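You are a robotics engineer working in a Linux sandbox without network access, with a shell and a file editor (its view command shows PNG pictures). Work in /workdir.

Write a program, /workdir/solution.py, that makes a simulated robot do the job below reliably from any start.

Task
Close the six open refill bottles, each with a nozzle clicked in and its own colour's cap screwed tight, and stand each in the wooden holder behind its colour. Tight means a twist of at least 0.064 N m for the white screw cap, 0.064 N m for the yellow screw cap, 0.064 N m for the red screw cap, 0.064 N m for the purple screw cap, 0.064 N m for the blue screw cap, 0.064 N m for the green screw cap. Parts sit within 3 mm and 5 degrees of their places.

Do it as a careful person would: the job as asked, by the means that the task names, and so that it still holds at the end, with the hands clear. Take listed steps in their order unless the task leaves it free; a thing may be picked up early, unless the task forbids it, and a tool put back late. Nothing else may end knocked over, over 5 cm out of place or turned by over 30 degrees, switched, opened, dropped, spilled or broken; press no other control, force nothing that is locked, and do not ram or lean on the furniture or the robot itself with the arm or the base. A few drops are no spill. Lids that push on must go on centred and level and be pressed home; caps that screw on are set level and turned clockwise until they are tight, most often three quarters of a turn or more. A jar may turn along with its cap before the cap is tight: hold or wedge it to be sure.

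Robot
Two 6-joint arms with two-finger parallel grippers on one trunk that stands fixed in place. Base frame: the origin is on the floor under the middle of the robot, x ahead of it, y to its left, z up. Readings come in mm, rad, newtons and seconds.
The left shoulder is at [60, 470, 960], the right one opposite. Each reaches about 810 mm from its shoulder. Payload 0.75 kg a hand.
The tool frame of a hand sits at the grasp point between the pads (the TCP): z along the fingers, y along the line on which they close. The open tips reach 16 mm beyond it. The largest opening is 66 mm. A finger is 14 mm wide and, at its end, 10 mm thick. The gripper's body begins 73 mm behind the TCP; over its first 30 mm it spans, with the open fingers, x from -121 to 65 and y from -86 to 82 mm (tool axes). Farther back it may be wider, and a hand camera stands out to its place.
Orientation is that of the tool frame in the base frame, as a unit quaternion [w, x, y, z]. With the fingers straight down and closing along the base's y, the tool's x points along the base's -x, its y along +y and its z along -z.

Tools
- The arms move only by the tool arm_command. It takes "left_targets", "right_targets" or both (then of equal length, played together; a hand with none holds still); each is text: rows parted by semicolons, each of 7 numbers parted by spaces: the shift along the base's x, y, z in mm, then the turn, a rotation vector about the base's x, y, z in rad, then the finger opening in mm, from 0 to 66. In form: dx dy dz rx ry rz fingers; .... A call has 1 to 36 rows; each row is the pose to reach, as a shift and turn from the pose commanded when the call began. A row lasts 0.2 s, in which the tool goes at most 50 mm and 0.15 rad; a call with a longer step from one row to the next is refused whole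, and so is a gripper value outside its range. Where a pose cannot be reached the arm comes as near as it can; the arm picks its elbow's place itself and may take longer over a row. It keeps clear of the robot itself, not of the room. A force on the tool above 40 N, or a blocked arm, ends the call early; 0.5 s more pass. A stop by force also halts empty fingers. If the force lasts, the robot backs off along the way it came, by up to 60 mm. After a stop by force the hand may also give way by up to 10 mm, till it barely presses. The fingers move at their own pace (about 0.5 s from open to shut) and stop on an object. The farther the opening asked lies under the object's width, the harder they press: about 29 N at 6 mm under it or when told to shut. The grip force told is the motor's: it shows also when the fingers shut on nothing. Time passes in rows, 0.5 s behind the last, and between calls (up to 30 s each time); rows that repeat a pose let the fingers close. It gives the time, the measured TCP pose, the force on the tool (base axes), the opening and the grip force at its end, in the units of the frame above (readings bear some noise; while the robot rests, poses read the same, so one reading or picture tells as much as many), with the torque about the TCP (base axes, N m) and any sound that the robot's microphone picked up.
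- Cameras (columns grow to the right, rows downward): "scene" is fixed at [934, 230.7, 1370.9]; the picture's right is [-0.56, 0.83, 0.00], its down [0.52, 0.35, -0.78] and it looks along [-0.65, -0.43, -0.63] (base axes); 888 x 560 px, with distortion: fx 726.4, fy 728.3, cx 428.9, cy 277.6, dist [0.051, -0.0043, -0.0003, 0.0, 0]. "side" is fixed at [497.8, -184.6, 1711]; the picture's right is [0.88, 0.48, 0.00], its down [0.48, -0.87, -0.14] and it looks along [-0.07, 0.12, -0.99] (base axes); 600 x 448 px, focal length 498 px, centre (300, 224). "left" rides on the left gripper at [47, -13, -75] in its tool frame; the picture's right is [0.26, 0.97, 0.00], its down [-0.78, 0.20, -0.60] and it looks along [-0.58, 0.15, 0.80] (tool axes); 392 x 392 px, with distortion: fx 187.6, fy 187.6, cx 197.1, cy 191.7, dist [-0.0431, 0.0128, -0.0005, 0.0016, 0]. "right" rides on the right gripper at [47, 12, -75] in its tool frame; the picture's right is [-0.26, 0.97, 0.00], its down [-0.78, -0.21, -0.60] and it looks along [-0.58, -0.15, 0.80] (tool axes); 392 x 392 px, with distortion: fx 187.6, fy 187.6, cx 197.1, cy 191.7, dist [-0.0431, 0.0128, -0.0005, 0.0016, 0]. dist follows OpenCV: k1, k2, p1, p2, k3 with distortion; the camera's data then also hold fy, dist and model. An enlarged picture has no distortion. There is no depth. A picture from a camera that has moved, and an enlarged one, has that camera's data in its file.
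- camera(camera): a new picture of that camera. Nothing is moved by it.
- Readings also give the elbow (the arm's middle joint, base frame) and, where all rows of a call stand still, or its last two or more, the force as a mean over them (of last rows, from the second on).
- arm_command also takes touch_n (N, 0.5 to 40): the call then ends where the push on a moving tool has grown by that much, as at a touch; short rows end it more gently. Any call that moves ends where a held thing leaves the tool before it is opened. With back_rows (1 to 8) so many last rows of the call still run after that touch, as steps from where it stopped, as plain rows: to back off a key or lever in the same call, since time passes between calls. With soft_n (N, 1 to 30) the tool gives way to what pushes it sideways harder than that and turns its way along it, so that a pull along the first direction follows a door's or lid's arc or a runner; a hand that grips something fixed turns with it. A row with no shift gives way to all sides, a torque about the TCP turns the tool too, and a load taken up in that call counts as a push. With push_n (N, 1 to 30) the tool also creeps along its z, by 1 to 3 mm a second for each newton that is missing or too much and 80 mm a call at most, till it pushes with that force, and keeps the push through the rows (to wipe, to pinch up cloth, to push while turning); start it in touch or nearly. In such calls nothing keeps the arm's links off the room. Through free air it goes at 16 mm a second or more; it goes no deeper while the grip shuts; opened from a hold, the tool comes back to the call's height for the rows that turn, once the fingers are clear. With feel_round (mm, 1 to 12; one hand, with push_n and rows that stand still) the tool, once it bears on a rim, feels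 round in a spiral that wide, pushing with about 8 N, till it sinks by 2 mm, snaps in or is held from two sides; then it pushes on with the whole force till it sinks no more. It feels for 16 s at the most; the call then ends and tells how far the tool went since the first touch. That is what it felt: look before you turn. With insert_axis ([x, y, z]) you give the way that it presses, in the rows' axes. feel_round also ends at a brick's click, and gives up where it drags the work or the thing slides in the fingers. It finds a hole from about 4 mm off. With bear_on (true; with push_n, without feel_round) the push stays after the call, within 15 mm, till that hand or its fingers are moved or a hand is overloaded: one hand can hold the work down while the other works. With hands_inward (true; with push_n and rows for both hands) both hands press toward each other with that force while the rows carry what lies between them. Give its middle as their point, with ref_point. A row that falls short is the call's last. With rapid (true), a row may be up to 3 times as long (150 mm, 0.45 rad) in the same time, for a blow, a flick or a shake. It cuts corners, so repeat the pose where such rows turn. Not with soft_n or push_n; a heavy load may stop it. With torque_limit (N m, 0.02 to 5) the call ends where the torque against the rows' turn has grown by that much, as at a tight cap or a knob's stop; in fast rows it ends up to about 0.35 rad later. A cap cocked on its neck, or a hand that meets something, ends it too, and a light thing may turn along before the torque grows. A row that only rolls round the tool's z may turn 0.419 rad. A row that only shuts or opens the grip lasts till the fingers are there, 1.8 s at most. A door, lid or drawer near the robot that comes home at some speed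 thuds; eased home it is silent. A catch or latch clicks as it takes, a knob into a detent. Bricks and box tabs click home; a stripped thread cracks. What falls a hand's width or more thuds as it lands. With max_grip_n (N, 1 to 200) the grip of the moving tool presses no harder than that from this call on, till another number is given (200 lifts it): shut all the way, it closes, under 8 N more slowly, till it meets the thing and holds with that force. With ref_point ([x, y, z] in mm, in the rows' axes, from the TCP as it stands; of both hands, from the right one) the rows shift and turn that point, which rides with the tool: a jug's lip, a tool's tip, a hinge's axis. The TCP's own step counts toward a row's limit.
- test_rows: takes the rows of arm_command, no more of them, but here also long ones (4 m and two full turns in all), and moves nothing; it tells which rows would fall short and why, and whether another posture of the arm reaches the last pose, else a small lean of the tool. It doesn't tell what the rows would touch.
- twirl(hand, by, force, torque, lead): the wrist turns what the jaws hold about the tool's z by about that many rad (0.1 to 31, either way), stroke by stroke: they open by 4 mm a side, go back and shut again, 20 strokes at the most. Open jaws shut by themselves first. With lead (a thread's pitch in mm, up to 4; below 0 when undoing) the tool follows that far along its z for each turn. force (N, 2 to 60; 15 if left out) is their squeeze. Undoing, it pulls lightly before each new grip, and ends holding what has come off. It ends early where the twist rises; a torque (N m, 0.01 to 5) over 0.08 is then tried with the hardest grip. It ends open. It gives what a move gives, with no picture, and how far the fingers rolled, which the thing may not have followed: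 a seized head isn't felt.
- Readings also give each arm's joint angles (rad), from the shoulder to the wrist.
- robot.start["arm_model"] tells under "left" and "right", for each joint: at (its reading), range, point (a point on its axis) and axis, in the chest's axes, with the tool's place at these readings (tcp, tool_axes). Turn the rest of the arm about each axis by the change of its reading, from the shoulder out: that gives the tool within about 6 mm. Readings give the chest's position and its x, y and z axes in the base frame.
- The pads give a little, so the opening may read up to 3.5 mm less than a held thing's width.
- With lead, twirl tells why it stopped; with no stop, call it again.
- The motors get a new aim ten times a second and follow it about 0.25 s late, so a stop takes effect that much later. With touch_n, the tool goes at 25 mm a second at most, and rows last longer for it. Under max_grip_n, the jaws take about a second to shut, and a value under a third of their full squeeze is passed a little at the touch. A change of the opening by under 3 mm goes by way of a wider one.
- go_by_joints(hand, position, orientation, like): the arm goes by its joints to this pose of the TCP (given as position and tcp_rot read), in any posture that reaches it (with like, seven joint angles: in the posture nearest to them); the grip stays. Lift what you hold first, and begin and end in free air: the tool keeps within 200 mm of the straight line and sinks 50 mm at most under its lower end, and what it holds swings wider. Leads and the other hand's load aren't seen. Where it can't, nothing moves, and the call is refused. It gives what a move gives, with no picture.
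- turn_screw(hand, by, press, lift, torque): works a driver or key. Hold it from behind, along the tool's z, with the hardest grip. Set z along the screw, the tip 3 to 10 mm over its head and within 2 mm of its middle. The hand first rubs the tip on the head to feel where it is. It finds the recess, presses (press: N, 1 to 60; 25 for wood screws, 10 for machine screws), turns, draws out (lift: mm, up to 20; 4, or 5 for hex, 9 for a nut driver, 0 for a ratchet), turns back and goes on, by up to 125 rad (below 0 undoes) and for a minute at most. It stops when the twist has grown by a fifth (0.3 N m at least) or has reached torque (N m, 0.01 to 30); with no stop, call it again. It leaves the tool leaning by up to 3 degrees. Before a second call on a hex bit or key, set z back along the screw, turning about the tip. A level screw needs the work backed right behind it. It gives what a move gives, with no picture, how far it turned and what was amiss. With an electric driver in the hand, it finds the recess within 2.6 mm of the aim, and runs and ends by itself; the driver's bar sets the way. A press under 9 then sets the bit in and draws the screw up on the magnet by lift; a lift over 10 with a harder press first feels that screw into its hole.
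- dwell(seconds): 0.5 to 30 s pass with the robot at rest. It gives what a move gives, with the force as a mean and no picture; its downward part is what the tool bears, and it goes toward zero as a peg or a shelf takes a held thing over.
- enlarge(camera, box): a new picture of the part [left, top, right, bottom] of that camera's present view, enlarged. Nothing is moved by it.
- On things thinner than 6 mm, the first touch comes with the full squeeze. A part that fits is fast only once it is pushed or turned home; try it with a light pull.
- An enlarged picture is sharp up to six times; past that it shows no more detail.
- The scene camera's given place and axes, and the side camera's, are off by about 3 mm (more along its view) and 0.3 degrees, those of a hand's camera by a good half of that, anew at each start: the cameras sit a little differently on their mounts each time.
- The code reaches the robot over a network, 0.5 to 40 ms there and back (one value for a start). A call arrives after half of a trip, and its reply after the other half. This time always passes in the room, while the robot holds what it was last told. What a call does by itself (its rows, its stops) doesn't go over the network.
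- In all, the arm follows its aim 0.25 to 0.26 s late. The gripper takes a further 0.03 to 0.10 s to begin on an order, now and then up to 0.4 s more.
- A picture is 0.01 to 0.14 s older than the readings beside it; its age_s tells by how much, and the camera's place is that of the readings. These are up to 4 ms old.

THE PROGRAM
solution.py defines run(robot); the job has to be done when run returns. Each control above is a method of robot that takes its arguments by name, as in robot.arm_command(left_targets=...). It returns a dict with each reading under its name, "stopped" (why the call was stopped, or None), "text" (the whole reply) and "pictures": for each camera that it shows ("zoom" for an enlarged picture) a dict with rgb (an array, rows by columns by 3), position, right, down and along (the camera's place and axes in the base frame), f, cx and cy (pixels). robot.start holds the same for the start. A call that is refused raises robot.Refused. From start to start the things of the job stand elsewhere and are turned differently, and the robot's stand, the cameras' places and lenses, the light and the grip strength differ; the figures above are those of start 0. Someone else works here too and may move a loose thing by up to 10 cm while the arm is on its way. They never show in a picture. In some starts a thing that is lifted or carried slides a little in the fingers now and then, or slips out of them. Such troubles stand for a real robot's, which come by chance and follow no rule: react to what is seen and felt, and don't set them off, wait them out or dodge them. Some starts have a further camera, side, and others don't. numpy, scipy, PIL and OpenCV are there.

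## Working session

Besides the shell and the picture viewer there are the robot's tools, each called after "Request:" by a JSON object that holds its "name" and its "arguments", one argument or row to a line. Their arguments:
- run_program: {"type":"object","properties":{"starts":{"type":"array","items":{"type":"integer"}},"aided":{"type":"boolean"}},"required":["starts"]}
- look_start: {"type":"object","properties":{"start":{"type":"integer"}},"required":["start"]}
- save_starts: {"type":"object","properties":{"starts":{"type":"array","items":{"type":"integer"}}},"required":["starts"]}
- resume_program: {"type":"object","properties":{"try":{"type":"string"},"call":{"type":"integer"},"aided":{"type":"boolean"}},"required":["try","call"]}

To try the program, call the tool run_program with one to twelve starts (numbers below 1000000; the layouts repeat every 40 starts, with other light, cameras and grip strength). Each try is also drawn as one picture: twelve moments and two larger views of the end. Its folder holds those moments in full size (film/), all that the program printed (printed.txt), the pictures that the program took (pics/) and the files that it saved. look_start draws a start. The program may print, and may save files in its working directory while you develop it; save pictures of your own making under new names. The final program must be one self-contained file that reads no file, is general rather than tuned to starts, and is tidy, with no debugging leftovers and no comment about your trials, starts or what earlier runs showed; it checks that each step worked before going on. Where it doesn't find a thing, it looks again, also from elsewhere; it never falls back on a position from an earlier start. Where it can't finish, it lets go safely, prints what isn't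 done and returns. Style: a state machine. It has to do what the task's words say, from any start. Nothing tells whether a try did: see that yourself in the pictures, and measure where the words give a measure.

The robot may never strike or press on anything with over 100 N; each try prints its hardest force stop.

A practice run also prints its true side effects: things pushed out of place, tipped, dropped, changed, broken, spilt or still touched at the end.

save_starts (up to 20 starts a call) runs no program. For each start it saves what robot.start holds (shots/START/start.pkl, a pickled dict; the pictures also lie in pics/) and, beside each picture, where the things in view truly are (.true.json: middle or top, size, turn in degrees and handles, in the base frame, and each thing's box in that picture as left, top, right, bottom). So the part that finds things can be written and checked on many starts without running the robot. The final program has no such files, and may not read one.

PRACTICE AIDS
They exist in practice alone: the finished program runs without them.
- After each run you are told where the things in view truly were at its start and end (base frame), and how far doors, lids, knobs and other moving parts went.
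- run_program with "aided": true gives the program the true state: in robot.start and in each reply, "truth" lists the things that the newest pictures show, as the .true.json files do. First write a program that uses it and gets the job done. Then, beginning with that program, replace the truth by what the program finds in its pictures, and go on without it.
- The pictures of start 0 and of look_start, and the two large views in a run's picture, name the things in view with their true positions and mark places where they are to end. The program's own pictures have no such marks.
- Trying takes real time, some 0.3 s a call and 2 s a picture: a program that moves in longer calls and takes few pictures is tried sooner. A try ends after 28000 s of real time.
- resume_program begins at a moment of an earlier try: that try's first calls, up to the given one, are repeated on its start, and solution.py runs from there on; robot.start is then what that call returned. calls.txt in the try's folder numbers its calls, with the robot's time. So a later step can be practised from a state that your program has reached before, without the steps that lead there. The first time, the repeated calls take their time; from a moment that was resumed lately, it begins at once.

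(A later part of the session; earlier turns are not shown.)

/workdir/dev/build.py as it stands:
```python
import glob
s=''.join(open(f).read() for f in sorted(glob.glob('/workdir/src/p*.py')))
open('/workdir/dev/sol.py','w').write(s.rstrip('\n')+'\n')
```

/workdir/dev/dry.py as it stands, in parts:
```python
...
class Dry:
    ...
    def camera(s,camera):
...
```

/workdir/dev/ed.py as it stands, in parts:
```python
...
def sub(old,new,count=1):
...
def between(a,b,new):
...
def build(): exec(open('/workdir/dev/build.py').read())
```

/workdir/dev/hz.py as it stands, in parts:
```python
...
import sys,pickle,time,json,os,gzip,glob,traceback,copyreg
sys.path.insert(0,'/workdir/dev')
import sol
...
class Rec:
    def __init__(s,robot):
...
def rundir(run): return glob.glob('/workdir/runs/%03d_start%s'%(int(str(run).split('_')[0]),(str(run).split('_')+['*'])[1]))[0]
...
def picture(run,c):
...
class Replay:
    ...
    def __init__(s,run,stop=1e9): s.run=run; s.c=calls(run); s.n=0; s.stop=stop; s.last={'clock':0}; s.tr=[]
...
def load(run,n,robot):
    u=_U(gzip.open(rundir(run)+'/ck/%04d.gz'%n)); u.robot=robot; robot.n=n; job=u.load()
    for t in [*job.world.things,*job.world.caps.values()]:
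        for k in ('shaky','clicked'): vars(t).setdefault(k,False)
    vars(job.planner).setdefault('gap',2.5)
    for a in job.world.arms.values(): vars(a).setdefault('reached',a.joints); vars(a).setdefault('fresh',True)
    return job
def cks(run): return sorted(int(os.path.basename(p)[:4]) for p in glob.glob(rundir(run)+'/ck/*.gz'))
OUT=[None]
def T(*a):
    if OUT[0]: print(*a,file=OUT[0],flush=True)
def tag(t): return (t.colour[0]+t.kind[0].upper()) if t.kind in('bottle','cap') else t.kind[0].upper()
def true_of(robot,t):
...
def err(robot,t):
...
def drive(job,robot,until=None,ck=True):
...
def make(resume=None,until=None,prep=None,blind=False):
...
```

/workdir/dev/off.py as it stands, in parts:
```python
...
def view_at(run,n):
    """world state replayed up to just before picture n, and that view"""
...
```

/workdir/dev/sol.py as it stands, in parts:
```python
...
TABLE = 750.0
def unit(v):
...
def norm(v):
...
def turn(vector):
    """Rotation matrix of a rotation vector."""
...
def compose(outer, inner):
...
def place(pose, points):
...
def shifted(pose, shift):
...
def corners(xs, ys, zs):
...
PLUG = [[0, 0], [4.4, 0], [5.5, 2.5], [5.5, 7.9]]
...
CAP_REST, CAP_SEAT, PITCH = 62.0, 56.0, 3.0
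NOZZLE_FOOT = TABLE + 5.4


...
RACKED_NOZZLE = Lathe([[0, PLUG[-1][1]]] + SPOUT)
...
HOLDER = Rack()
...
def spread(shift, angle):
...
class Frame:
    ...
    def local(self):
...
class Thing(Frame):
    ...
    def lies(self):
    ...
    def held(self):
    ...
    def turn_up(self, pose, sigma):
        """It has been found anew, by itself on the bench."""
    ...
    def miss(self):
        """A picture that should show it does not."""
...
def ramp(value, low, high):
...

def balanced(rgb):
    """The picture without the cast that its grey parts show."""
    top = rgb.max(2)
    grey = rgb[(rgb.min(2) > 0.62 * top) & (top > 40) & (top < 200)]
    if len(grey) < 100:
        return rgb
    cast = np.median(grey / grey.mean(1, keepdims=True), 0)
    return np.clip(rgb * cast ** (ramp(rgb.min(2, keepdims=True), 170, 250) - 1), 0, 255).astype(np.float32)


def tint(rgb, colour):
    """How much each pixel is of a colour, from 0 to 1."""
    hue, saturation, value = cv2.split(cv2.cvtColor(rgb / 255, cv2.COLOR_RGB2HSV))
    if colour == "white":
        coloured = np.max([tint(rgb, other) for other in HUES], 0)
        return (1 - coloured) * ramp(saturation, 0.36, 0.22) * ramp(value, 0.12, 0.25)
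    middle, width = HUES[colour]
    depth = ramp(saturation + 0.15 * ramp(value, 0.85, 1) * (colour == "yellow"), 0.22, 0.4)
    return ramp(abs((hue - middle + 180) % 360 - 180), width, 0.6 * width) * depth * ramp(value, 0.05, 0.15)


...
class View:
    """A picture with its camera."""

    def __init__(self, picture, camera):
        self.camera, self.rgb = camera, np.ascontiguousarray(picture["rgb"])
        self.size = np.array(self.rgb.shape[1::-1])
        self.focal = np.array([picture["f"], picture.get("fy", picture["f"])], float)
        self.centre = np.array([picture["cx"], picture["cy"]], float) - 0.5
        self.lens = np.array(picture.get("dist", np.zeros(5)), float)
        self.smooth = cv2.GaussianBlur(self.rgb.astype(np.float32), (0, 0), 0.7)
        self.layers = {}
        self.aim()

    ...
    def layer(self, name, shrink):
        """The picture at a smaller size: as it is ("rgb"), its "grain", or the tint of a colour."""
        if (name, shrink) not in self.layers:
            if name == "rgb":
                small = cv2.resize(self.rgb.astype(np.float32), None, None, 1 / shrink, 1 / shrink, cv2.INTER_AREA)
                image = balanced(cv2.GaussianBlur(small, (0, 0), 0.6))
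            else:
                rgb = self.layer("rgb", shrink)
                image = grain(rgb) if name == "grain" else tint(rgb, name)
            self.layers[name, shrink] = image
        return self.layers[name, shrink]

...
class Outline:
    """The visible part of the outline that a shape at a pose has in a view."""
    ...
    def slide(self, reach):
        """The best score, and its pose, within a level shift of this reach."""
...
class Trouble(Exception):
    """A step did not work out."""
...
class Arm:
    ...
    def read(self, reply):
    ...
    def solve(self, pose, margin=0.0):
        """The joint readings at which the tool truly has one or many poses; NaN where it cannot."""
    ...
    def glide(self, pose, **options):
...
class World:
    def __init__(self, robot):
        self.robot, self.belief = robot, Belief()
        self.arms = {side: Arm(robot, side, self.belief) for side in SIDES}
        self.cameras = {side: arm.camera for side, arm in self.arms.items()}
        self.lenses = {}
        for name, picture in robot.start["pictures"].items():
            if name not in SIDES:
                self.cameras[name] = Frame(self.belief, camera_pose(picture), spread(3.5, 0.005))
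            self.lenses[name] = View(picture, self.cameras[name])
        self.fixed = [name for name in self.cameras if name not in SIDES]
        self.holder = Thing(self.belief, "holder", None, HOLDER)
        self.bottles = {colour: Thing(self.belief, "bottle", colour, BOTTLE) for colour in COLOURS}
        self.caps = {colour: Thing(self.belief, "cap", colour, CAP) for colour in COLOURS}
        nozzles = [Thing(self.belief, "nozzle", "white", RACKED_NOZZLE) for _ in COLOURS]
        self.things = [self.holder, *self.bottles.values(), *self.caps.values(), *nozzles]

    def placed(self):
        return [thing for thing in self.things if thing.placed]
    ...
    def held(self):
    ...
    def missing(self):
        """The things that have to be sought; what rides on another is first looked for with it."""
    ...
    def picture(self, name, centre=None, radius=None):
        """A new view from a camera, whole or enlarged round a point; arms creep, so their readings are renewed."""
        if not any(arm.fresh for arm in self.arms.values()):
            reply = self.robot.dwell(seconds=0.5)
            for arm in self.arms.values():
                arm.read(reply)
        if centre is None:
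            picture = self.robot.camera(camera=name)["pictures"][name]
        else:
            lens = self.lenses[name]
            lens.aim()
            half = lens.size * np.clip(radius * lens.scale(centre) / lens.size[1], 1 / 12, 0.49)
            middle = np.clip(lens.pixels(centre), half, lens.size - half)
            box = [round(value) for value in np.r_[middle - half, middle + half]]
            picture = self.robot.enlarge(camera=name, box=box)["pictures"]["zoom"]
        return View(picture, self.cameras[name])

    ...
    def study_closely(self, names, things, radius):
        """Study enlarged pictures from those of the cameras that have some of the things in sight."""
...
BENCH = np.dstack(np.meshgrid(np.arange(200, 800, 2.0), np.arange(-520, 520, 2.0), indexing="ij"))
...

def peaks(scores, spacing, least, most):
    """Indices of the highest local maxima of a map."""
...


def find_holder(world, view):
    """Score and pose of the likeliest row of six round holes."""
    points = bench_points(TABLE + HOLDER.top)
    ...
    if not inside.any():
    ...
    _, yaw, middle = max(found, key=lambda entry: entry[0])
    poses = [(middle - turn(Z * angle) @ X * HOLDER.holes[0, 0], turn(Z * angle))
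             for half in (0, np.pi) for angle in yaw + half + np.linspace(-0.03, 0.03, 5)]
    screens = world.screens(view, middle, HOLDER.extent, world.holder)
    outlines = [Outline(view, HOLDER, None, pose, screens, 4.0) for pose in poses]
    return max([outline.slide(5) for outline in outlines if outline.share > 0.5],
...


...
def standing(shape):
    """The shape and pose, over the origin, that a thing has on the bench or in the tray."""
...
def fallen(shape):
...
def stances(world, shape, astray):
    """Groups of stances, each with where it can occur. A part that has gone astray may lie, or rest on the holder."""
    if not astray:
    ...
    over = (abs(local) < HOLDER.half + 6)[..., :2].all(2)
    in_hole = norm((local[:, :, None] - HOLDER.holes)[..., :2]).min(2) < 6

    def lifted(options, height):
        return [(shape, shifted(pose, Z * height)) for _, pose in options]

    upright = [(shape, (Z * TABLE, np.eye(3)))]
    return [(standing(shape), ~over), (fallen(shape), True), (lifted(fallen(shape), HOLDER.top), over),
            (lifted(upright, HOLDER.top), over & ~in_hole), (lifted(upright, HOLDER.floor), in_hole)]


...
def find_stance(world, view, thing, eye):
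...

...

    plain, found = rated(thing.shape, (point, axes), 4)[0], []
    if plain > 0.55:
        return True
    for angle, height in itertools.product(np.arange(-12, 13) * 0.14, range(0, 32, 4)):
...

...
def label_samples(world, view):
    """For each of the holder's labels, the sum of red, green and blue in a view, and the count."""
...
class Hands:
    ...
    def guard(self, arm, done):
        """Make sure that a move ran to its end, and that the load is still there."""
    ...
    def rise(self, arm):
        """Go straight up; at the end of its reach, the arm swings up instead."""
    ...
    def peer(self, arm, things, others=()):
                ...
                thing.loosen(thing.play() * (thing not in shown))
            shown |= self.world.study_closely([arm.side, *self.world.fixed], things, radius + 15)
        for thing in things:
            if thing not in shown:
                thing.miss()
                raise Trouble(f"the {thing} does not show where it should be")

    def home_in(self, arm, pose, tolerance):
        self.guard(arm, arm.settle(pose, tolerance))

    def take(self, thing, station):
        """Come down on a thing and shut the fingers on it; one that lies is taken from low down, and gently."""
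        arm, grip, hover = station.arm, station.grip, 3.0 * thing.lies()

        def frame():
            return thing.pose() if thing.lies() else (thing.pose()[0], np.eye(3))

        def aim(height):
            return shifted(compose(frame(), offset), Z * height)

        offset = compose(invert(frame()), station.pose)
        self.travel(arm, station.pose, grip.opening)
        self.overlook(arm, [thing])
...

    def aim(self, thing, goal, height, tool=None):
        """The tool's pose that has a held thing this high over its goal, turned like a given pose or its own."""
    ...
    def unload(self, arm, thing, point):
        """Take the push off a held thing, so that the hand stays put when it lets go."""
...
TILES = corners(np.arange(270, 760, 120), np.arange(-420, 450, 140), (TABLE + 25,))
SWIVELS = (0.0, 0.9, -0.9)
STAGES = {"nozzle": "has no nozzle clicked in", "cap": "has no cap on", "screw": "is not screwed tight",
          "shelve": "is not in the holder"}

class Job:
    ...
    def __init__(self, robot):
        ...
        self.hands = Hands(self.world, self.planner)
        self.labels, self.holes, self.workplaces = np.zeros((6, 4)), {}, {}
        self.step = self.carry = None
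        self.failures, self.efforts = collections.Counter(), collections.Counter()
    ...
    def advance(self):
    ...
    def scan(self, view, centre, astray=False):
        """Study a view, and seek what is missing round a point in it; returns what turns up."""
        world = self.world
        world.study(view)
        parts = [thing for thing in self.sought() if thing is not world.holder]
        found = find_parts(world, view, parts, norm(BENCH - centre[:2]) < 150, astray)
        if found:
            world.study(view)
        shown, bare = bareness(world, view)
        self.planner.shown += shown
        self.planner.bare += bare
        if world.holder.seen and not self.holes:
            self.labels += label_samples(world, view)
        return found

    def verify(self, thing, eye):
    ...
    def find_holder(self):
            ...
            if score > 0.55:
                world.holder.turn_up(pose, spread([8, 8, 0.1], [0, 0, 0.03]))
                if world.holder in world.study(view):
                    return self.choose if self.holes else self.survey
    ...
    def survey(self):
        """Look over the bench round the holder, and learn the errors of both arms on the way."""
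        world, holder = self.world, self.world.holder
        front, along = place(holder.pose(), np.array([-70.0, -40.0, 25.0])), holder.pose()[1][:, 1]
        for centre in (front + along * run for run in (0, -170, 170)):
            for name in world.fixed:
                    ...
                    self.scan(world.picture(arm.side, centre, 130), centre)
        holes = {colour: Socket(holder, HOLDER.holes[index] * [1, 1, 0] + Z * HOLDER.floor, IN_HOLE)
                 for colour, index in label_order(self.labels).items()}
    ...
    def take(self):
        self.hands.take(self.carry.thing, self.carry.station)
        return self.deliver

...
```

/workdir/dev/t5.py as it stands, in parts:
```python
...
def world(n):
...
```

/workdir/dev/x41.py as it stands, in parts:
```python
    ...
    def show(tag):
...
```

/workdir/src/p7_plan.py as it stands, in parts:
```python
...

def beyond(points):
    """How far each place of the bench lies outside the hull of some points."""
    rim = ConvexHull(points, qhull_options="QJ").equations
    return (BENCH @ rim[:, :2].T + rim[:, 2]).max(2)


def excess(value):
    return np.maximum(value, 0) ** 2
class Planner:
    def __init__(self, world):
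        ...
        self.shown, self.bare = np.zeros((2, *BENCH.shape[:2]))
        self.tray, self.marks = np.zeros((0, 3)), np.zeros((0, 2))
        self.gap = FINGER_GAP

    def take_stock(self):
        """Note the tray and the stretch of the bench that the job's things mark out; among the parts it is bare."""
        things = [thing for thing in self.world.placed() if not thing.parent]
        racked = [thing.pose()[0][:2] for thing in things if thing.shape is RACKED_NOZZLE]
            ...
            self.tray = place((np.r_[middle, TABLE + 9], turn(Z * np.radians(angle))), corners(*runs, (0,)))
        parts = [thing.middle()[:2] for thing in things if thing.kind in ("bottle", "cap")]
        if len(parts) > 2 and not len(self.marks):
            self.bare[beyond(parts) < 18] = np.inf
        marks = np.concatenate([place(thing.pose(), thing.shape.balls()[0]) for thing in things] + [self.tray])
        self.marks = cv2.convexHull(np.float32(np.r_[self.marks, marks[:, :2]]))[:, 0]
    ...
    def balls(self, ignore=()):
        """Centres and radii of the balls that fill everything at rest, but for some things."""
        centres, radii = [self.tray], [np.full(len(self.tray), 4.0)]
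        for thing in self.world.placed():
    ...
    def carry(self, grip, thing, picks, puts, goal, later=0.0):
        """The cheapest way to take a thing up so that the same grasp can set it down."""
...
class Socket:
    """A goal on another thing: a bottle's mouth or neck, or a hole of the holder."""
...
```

```bash
cd /workdir; cat > /tmp/e1.py <<'EOF'
import sys; sys.path.insert(0,'/workdir/dev')
from ed import *
# 1: colour cast from whole pictures
between('def balanced(rgb):','def tint(rgb, colour):','''def colour_cast(rgb):
    """The cast that the grey parts of a picture show."""
    rgb = cv2.GaussianBlur(rgb.astype(np.float32), (0, 0), 0.8)
    top = rgb.max(2)
    grey = rgb[(rgb.min(2) > 0.62 * top) & (top > 40) & (top < 200)]
    return np.median(grey / grey.mean(1, keepdims=True), 0) if len(grey) > 100 else np.ones(3)


def balanced(rgb, cast):
    """A picture without its cast; parts that are nearly burnt out have none."""
    return np.clip(rgb * cast ** (ramp(rgb.min(2, keepdims=True), 170, 250) - 1), 0, 255).astype(np.float32)


''')
sub('''    def __init__(self, picture, camera):
        self.camera, self.rgb = camera, np.ascontiguousarray(picture["rgb"])''','''    def __init__(self, picture, camera, cast):
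        self.camera, self.cast, self.rgb = camera, cast, np.ascontiguousarray(picture["rgb"])''')
sub('image = balanced(cv2.GaussianBlur(small, (0, 0), 0.6))','image = balanced(cv2.GaussianBlur(small, (0, 0), 0.6), self.cast)')
sub('''        self.lenses = {}
''','''        self.lenses, self.casts = {}, {}
''')
sub('''            self.lenses[name] = View(picture, self.cameras[name])
''','''            self.casts[name] = [colour_cast(picture["rgb"])]
            self.lenses[name] = View(picture, self.cameras[name], self.casts[name][0])
''')
sub('''            picture = self.robot.camera(camera=name)["pictures"][name]
''','''            picture = self.robot.camera(camera=name)["pictures"][name]
            self.casts[name].append(colour_cast(picture["rgb"]))
''')
sub('return View(picture, self.cameras[name])','return View(picture, self.cameras[name], np.median(self.casts[name], 0))')
# 2: the holder's aliases
sub('''def find_holder(world, view):
''','''def aliases(pose):
    """A pose of the holder, and those that part of its row of holes could be taken for."""
    row, pitch = X * HOLDER.holes[0, 0], HOLDER.holes[1] - HOLDER.holes[0]
    return [compose(pose, (row + pitch * holes - half @ row, half))
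            for half in (np.eye(3), turn(Z * np.pi)) for holes in (0, -1, 1, -2, 2)]


def holder_votes(world, view):
    """How much a view speaks for each of the holder's aliases."""
    screens = world.screens(view, world.holder.middle(), HOLDER.extent + 90, world.holder)
    outlines = [Outline(view, HOLDER, None, pose, screens, 4.0) for pose in aliases(world.holder.pose())]
    return np.array([(outline.slide(3)[0] - 0.3) * len(outline.points) if len(outline.points) > 8 else 0
                     for outline in outlines])


def find_holder(world, view):
''')
sub('''    poses = [(middle - turn(Z * angle) @ X * HOLDER.holes[0, 0], turn(Z * angle))
             for half in (0, np.pi) for angle in yaw + half + np.linspace(-0.03, 0.03, 5)]
    screens = world.screens(view, middle, HOLDER.extent, world.holder)
''','''    poses = [pose for angle in yaw + np.linspace(-0.03, 0.03, 5)
             for pose in aliases((middle - turn(Z * angle) @ X * HOLDER.holes[0, 0], turn(Z * angle)))]
    screens = world.screens(view, middle, HOLDER.extent + 90, world.holder)
''')
sub('''        self.labels, self.holes, self.workplaces = np.zeros((6, 4)), {}, {}
''','''        self.labels = self.votes = 0
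        self.holes, self.workplaces = {}, {}
''')
sub('''            self.labels += label_samples(world, view)
''','''            self.labels += label_samples(world, view)
            self.votes += holder_votes(world, view)
''')
sub('''                world.holder.turn_up(pose, spread([8, 8, 0.1], [0, 0, 0.03]))
''','''                world.holder.turn_up(pose, ROUGHLY)
''')
sub('''SWIVELS = (0.0, 0.9, -0.9)
''','''SWIVELS = (0.0, 0.9, -0.9)
ROUGHLY = spread([20, 20, 0.1], [0, 0, 0.07])
''')
sub('''        world, holder = self.world, self.world.holder
        front, along =''','''        world, holder = self.world, self.world.holder
        self.labels = self.votes = 0
        front, along =''')
sub('''        holes = {colour: Socket(holder''','''        self.efforts["survey"] += 1
        if np.argmax(self.votes) and self.efforts["survey"] < 3:
            holder.turn_up(aliases(holder.pose())[np.argmax(self.votes)], ROUGHLY)
            return self.survey
        holes = {colour: Socket(holder''')
# 3: the tray
sub('''        self.things = [self.holder, *self.bottles.values(), *self.caps.values(), *nozzles]
''','''        self.things = [self.holder, *self.bottles.values(), *self.caps.values(), *nozzles]
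        self.tray = np.zeros((0, 3))
''')
sub('''        self.tray, self.marks = np.zeros((0, 3)), np.zeros((0, 2))
''','''        self.marks = np.zeros((0, 2))
''')
between('        things = [thing for thing in self.world.placed() if not thing.parent]','        parts = [thing.middle()[:2]','''        world = self.world
        things = [thing for thing in world.placed() if not thing.parent]
        racked = [thing.pose()[0][:2] for thing in things if thing.shape is RACKED_NOZZLE]
        if len(racked) > 2:
            middle, size, angle = cv2.minAreaRect(np.float32(racked))
            runs = [np.linspace(-side / 2 - 10, side / 2 + 10, int(side / 7) + 4) for side in size]
            tray = place((np.r_[middle, TABLE + 9], turn(Z * np.radians(angle))), corners(*runs, (0,)))
            if norm(tray[:, None] - world.tray).min(1, initial=np.inf).max() > 8:
                world.tray = tray
''')
sub('for thing in things] + [self.tray])','for thing in things] + [world.tray])')
sub('centres, radii = [self.tray], [np.full(len(self.tray), 4.0)]','centres, radii = [self.world.tray], [np.full(len(self.world.tray), 4.0)]')
sub('''def beyond(points):
    """How far each place of the bench lies outside the hull of some points."""
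    rim = ConvexHull(points, qhull_options="QJ").equations
    return (BENCH @ rim[:, :2].T + rim[:, 2]).max(2)


''','')
sub('''def peaks(scores, spacing, least, most):''','''def beyond(points):
    """How far each place of the bench lies outside the hull of some points."""
    rim = ConvexHull(points, qhull_options="QJ").equations
    return (BENCH @ rim[:, :2].T + rim[:, 2]).max(2)


def peaks(scores, spacing, least, most):''')
sub('''NOZZLE_FOOT = TABLE + 5.4
''','''TRAY_TOP = 13.3
NOZZLE_FOOT = TABLE + TRAY_TOP - PLUG[-1][1]
''')
sub('''    """Groups of stances, each with where it can occur. A part that has gone astray may lie, or rest on the holder."""''',
'''    """Groups of stances, each with where it can occur. A part gone astray may lie, also on the tray or holder."""''')
sub('''    in_hole = norm((local[:, :, None] - HOLDER.holes)[..., :2]).min(2) < 6
''','''    in_hole = norm((local[:, :, None] - HOLDER.holes)[..., :2]).min(2) < 6
    on_tray = len(world.tray) > 0 and beyond(world.tray[:, :2]) < 2
''')
sub('''    return [(standing(shape), ~over), (fallen(shape), True), (lifted(fallen(shape), HOLDER.top), over),
''','''    return [(standing(shape), ~over), (fallen(shape), True),
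            (lifted(fallen(shape), TRAY_TOP), on_tray), (lifted(fallen(shape), HOLDER.top), over),
''')
sub('''    if plain > 0.55:
''','''    if plain > 0.55 and not thing.lies():
''')
sub('''    def aim(self, thing, goal, height, tool=None):''','''    def draw_out(self, thing):
        """Ease a held thing out of what it stands in, so that this stays behind."""
        arm = thing.parent
        self.unload(arm, thing, thing.pose()[0])
        self.guard(arm, arm.glide(shifted(arm.pose(), Z * 11), pace=3.0))

    def aim(self, thing, goal, height, tool=None):''')
sub('''        self.hands.take(self.carry.thing, self.carry.station)
''','''        thing = self.carry.thing
        seated = thing.parent or thing.shape is RACKED_NOZZLE
        self.hands.take(thing, self.carry.station)
        if seated:
            self.hands.draw_out(thing)
''')
# 4: a look from aside
sub('''            shown |= self.world.study_closely([arm.side, *self.world.fixed], things, radius + 15)
        for thing in things:
            if thing not in shown:
                thing.miss()
                raise Trouble(f"the {thing} does not show where it should be")
''','''            shown |= self.world.study_closely([arm.side, *self.world.fixed], things, radius + 15)
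        for thing in things:
            if thing not in shown and (thing.held() or not self.peep(arm, thing)):
                thing.miss()
                raise Trouble(f"the {thing} does not show where it should be")

    def peep(self, arm, thing):
        """Step aside for a look at a thing that the hand may hide; if it shows, come back and tell so."""
        back = shifted(arm.pose(), Z * 25)
        self.rise(arm)
        top = arm.pose()
        for way in (-X, Y, -Y):
            aside = shifted(top, unit(top[1] @ way * [1, 1, 0]) * 35)
            if thing.seen and np.isfinite(arm.solve(aside, 0.05)).all():
                self.guard(arm, arm.glide(aside))
                if thing in self.world.study_closely([arm.side, *self.world.fixed], [thing], 70):
                    self.guard(arm, arm.glide(top))
                    self.home_in(arm, back, 2.0)
                    return True
        return False
''')
build()
EOF
python3 /tmp/e1.py && python3 - <<'EOF'
import re
p='/workdir/dev/hz.py'; s=open(p).read()
s=s.replace("""    vars(job.planner).setdefault('gap',2.5)
""","""    vars(job.planner).setdefault('gap',2.5)
    if 'tray' not in vars(job.world): job.world.tray=job.planner.tray
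    vars(job).setdefault('votes',0)
    if 'casts' not in vars(job.world):
        job.world.casts={}
        for k,v in job.world.lenses.items():
            fs=glob.glob(rundir(run)+'/pics/000_%s.png'%k); job.world.casts[k]=[colour_cast(cv2.imread(fs[0])[...,::-1])]; v.cast=job.world.casts[k][0]
""")
open(p,'w').write(s)
EOF
cd dev; python3 -c "import sol"; cat off.py; grep -n "PRINT\|^==" ../runs/040_start146/trace.txt | head -40
```

```text
from hz import *
def view_at(run,n):
    """world state replayed up to just before picture n, and that view"""
    c=max(k for k in cks(run) if k<n); R=Replay(run,n); job=load(run,c,R); got=[]
    f=World.picture
    def pic(s,*a,**k):
        v=f(s,*a,**k)
        if R.n==n: got.append((v,a)); raise Done()
        return v
    World.picture=pic
    try: drive(job,R,ck=False)
    finally: World.picture=f
    return job,got[0][0],got[0][1],R
if __name__=='__main__':
    ims=[]
    for a in sys.argv[1:]:
        run,n=a.split(':'); im=cv2.imread(picfile(run,int(n))); im=cv2.resize(im,None,fx=480/im.shape[0],fy=480/im.shape[0]); w=im.shape[1]; im=im[:,max(0,(w-480)//2):][:,:480].copy(); cv2.putText(im,a,(4,16),0,0.6,(0,0,255),2); ims.append(im)
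    tile(ims,3,'/workdir/view/a.jpg')
2:== 0 find_holder None t=0 real=0 cpu=1
4:== 3 survey None t=5 real=24 cpu=4
28:== 34 plan_nozzle ('yellow', 'nozzle') t=72 real=221 cpu=34
29:== 34 take ('yellow', 'nozzle') t=72 real=231 cpu=37
40:== 43 deliver ('yellow', 'nozzle') t=85 real=257 cpu=40
70:== 71 plan_nozzle ('white', 'nozzle') t=112 real=329 cpu=47
71:== 71 take ('white', 'nozzle') t=112 real=340 cpu=51
82:== 81 deliver ('white', 'nozzle') t=129 real=367 cpu=54
111:== 107 plan_nozzle ('red', 'nozzle') t=153 real=442 cpu=64
112:== 107 take ('red', 'nozzle') t=153 real=448 cpu=66
124:== 119 deliver ('red', 'nozzle') t=167 real=471 cpu=69
145:PRINT Trouble: the nozzle does not show where it should be.
146:== 134 recover ('red', 'nozzle') t=186 real=538 cpu=83
147:== 135 deliver ('red', 'nozzle') t=191 real=544 cpu=84
180:== 159 plan_nozzle ('purple', 'nozzle') t=216 real=625 cpu=97
181:== 159 take ('purple', 'nozzle') t=216 real=629 cpu=99
194:== 171 deliver ('purple', 'nozzle') t=232 real=655 cpu=101
224:== 205 plan_nozzle ('blue', 'nozzle') t=263 real=731 cpu=110
225:== 205 take ('blue', 'nozzle') t=263 real=737 cpu=111
230:PRINT Trouble: the nozzle does not show where it should be.
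231:== 212 recover ('blue', 'nozzle') t=272 real=752 cpu=113
232:== 213 search ('blue', 'nozzle') t=274 real=754 cpu=113
237:== 215 plan_nozzle ('blue', 'nozzle') t=279 real=763 cpu=114
238:== 215 take ('blue', 'nozzle') t=279 real=767 cpu=116
244:PRINT Trouble: the nozzle does not show where it should be.
245:== 221 recover ('blue', 'nozzle') t=289 real=788 cpu=118
246:== 222 search ('blue', 'nozzle') t=291 real=789 cpu=118
251:== 224 plan_nozzle ('blue', 'nozzle') t=295 real=799 cpu=119
252:== 224 take ('blue', 'nozzle') t=295 real=802 cpu=120
257:PRINT Trouble: the nozzle does not show where it should be.
258:== 230 recover ('blue', 'nozzle') t=306 real=819 cpu=122
259:== 231 search ('blue', 'nozzle') t=307 real=821 cpu=122
264:== 233 plan_nozzle ('blue', 'nozzle') t=312 real=833 cpu=124
265:== 233 take ('blue', 'nozzle') t=312 real=837 cpu=125
270:PRINT Trouble: the nozzle does not show where it should be.
271:== 239 recover ('blue', 'nozzle') t=322 real=853 cpu=127
272:== 240 search ('blue', 'nozzle') t=324 real=855 cpu=127
277:== 242 plan_nozzle ('blue', 'nozzle') t=328 real=862 cpu=128
278:== 242 take ('blue', 'nozzle') t=328 real=865 cpu=129
284:PRINT Trouble: the nozzle does not show where it should be.
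```

```bash
cd /workdir/dev; cat > /tmp/t1.py <<'EOF'
import sys; sys.path.insert(0,'/workdir/dev')
from hz import *
OUT[0]=sys.stdout
R=Replay('040_146',212); job=load('040_146',205,R); drive(job,R,ck=False)
EOF
python3 /tmp/t1.py | cut -c1-200; sed -n 225,230p ../runs/040_start146/trace.txt
cat > /tmp/t2.py <<'EOF'
import sys; sys.path.insert(0,'/workdir/dev')
from hz import *
for s in sys.argv[1:]:
    run='040_'+s; k=cks(run); R=Replay(run,k[2]); job=load(run,k[1],R); t=time.process_time()
    try: job.advance()
    except Done: pass
    print(run,job.state.__name__,np.round(job.votes),err(R,job.world.holder),'cpu %.0f'%(time.process_time()-t),{c:round(h.point[1]) for c,h in job.holes.items()},len(job.world.missing()),flush=True)
EOF
(python3 /tmp/t2.py 143 133 134 135 137 139 > /tmp/t2a.txt 2>&1 &  python3 /tmp/t2.py 140 142 144 146 147 148 > /tmp/t2b.txt 2>&1; wait); cat /tmp/t2a.txt /tmp/t2b.txt
```

```text
== 205 plan_nozzle ('blue', 'nozzle') t=0 real=0 cpu=2
== 205 take ('blue', 'nozzle') t=0 real=1 cpu=3
  take nozzle right at [ 527. -306.  755.] tilt 8 q [ 0.41  0.78  1.31 -0.17  1.12 -1.01] cost 3.7
    pic 208 right f188 H59 rB89 yC85~ pC64 N76 N55
    pic 210 right f697 N78 N98
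   peer N:[4.6 0.3 -0.4]t0/0
DIVERGED at 211 arm_command logged dwell
END 211 real=2 cpu=4
== 205 take ('blue', 'nozzle') t=263 real=737 cpu=111
  take nozzle right at [ 527. -306.  755.] tilt 8 q [ 0.41  0.78  1.31 -0.17  1.12 -1.01] cost 3.7
    pic 208 right f188 H59 rB89 yC85~ pC64 N76 N55
    pic 210 right f697 N0 N0
    pic 212 right f468 N0 N0
PRINT Trouble: the nozzle does not show where it should be.
040_143 survey [177. 116. 256.  47. 185.  28. -14.  79. -45.  51.] H:[-1.1 0.8 0.0]t0/0 cpu 53 {} 0
040_133 choose [599. 418. 421. 283. 308. 237. 115. 156.  38. 115.] H:[-2.3 -3.8 0.1]t0/0 cpu 37 {'yellow': 68, 'red': 22, 'white': 112, 'purple': -22, 'blue': -68, 'green': -112} 0
040_134 choose [803. 537. 582. 380. 440. 259. 112. 150.  21.  86.] H:[-1.2 -3.9 0.1]t0/0 cpu 43 {'yellow': 68, 'white': 112, 'red': 22, 'purple': -22, 'blue': -68, 'green': -112} 0
040_135 choose [693. 440. 485. 288. 359. 176.  38.  92. -62.  50.] H:[4.1 1.2 0.1]t0/0 cpu 43 {'red': 22, 'purple': -22, 'yellow': 68, 'blue': -68, 'white': 112, 'green': -112} 0
040_137 choose [734. 497. 524. 353. 377. 268. 128. 167.  42.  99.] H:[-4.6 -1.7 0.1]t0/0 cpu 41 {'white': 112, 'yellow': 68, 'red': 22, 'purple': -22, 'blue': -68, 'green': -112} 1
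040_139 choose [739. 490. 505. 327. 369. 232.  90. 134.  -6.  77.] H:[-1.6 -4.4 0.1]t0/0 cpu 39 {'blue': -68, 'purple': -22, 'green': -112, 'red': 22, 'yellow': 68, 'white': 112} 0
040_140 choose [728. 495. 519. 337. 386. 228. 105. 136.  36.  78.] H:[-0.6 -6.4 0.1]t0/0 cpu 45 {'yellow': 68, 'white': 112, 'red': 22, 'purple': -22, 'blue': -68, 'green': -112} 0
040_142 choose [714. 489. 521. 314. 386. 267. 128. 178.  30. 120.] H:[4.8 2.5 0.0]t0/0 cpu 37 {'yellow': 68, 'white': 112, 'red': 22, 'purple': -22, 'blue': -68, 'green': -112} 0
040_144 choose [757. 519. 506. 370. 367. 214.  79. 109.   3.  64.] H:[-1.2 -2.4 0.1]t0/0 cpu 39 {'blue': -68, 'purple': -22, 'green': -112, 'red': 22, 'yellow': 68, 'white': 112} 0
040_146 choose [751. 513. 548. 342. 411. 252. 121. 149.  47.  87.] H:[5.1 0.1 0.1]t0/0 cpu 40 {'yellow': 68, 'white': 112, 'red': 22, 'purple': -22, 'blue': -68, 'green': -112} 0
040_147 choose [829. 563. 595. 402. 432. 232.  58. 119. -11.  59.] H:[-0.8 1.5 0.1]t0/0 cpu 43 {'blue': -68, 'purple': -22, 'green': -112, 'red': 22, 'yellow': 68, 'white': 112} 0
040_148 choose [756. 526. 558. 374. 421. 260. 121. 183.  38. 111.] H:[0.7 2.1 0.0]t0/0 cpu 40 {'yellow': 68, 'red': 22, 'white': 112, 'purple': -22, 'blue': -68, 'green': -112} 0
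```

```bash
cd /workdir; ls runs/040_start147 | head -20; head -c 1500 runs/040_start147/calls.txt; echo; ls runs/040_start147/pics | head -8; cat > /tmp/t3.py <<'EOF'
import sys; sys.path.insert(0,'/workdir/dev')
from off import *
t=time.process_time()
job,view,a,R=view_at('040_143',9)
t=time.process_time()
s,p=find_holder(job.world,view); print(s,p[0],np.degrees(np.arctan2(p[1][1,0],p[1][0,0])),time.process_time()-t)
print([x for x in R.tr if 'holder' in x['name']])
EOF
python3 /tmp/t3.py; df -h /workdir | tail -1
```

```text
calls.txt
ck
film
film.png
log.pk
pics
printed.txt
solution.py
trace.txt
1 1.7 s arm_command
2 4.9 s arm_command
3 4.9 s camera
4 9.2 s arm_command
5 9.2 s camera
6 12.8 s arm_command
7 12.8 s camera
8 16.3 s arm_command
9 16.4 s camera
10 21.3 s arm_command
11 24.2 s arm_command
12 24.2 s camera
13 27.8 s dwell
14 27.9 s enlarge
15 36.4 s dwell
16 36.4 s enlarge
17 41.1 s dwell
18 41.1 s enlarge
19 45.1 s arm_command
20 45.1 s camera
21 47.0 s dwell
22 47.0 s enlarge
23 51.4 s arm_command
24 51.4 s camera
25 53.2 s dwell
26 53.3 s enlarge
27 59.2 s arm_command
28 59.2 s camera
29 61.0 s dwell
30 61.1 s enlarge
31 67.1 s arm_command
32 69.7 s arm_command
33 69.8 s camera
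34 72.7 s dwell
35 72.7 s enlarge
36 77.7 s arm_command
37 77.7 s camera
38 79.7 s dwell
39 79.7 s enlarge
40 87.2 s arm_command
41 87.2 s camera
42 89.3 s dwell
43 89.4 s enlarge
44 101.3 s arm_command
45 101.3 s camera
46 103.2 s arm_command
47 103.2 s enlarge
48 104.2 s arm_command
49 104.2 s enlarge
50 105.1 s arm_command
51 105.8 s arm_command
52 106.8 s arm_command
53 107.5 s arm_command
54 108.3 s arm_command
55 109.3 s arm_command
56 110.9 s arm_command
57 111.0 s enlarge
58 112.9 s arm_command
59 112.9 s camera
60 114.4 s arm_command
61 115.2 s arm_command
62 115.2 s enlarge
63 116.4 s arm_command
64 116.5 s enlarge
65 117.7 s arm_command
66 118.5 s arm_command
67 119.2 s arm_command
68 120.4 s arm_command
69 121.1 s arm_command
70 121.9 s arm_command
71 122.6 s arm_command
72 123.4 s arm_command
73 124.1 s arm_command
74 124.8 s arm_command
75 125.8 s arm_command
76 126.
000_left.json
000_left.png
000_right.json
000_right.png
000_scene.json
000_scene.png
000_side.json
000_side.png
0.7094546 [ 499.2  -114.69  750.  ] -4.05633073037682 3.714675314999999
[{'name': 'wooden bottle holder', 'centre': [487.0, -96.0, 762.0], 'size': [276.0, 54.0, 24.0], 'yaw': -90.0, 'tilt': 0, 'foot_top_z': [750.0, 774.0]}]
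/dev/vda        252G  6.4G   75G   8% /
```

```bash
cd /workdir; cp dev/sol.py /tmp/sol_043.py; cat > solution.py <<'EOF'
import sys; sys.path.insert(0,'/workdir/dev')
from hz import *
run=make(until=lambda job: job.failures.total()>9 or bool(job.lost),blind=True)
EOF
```

```text
(no output)
```

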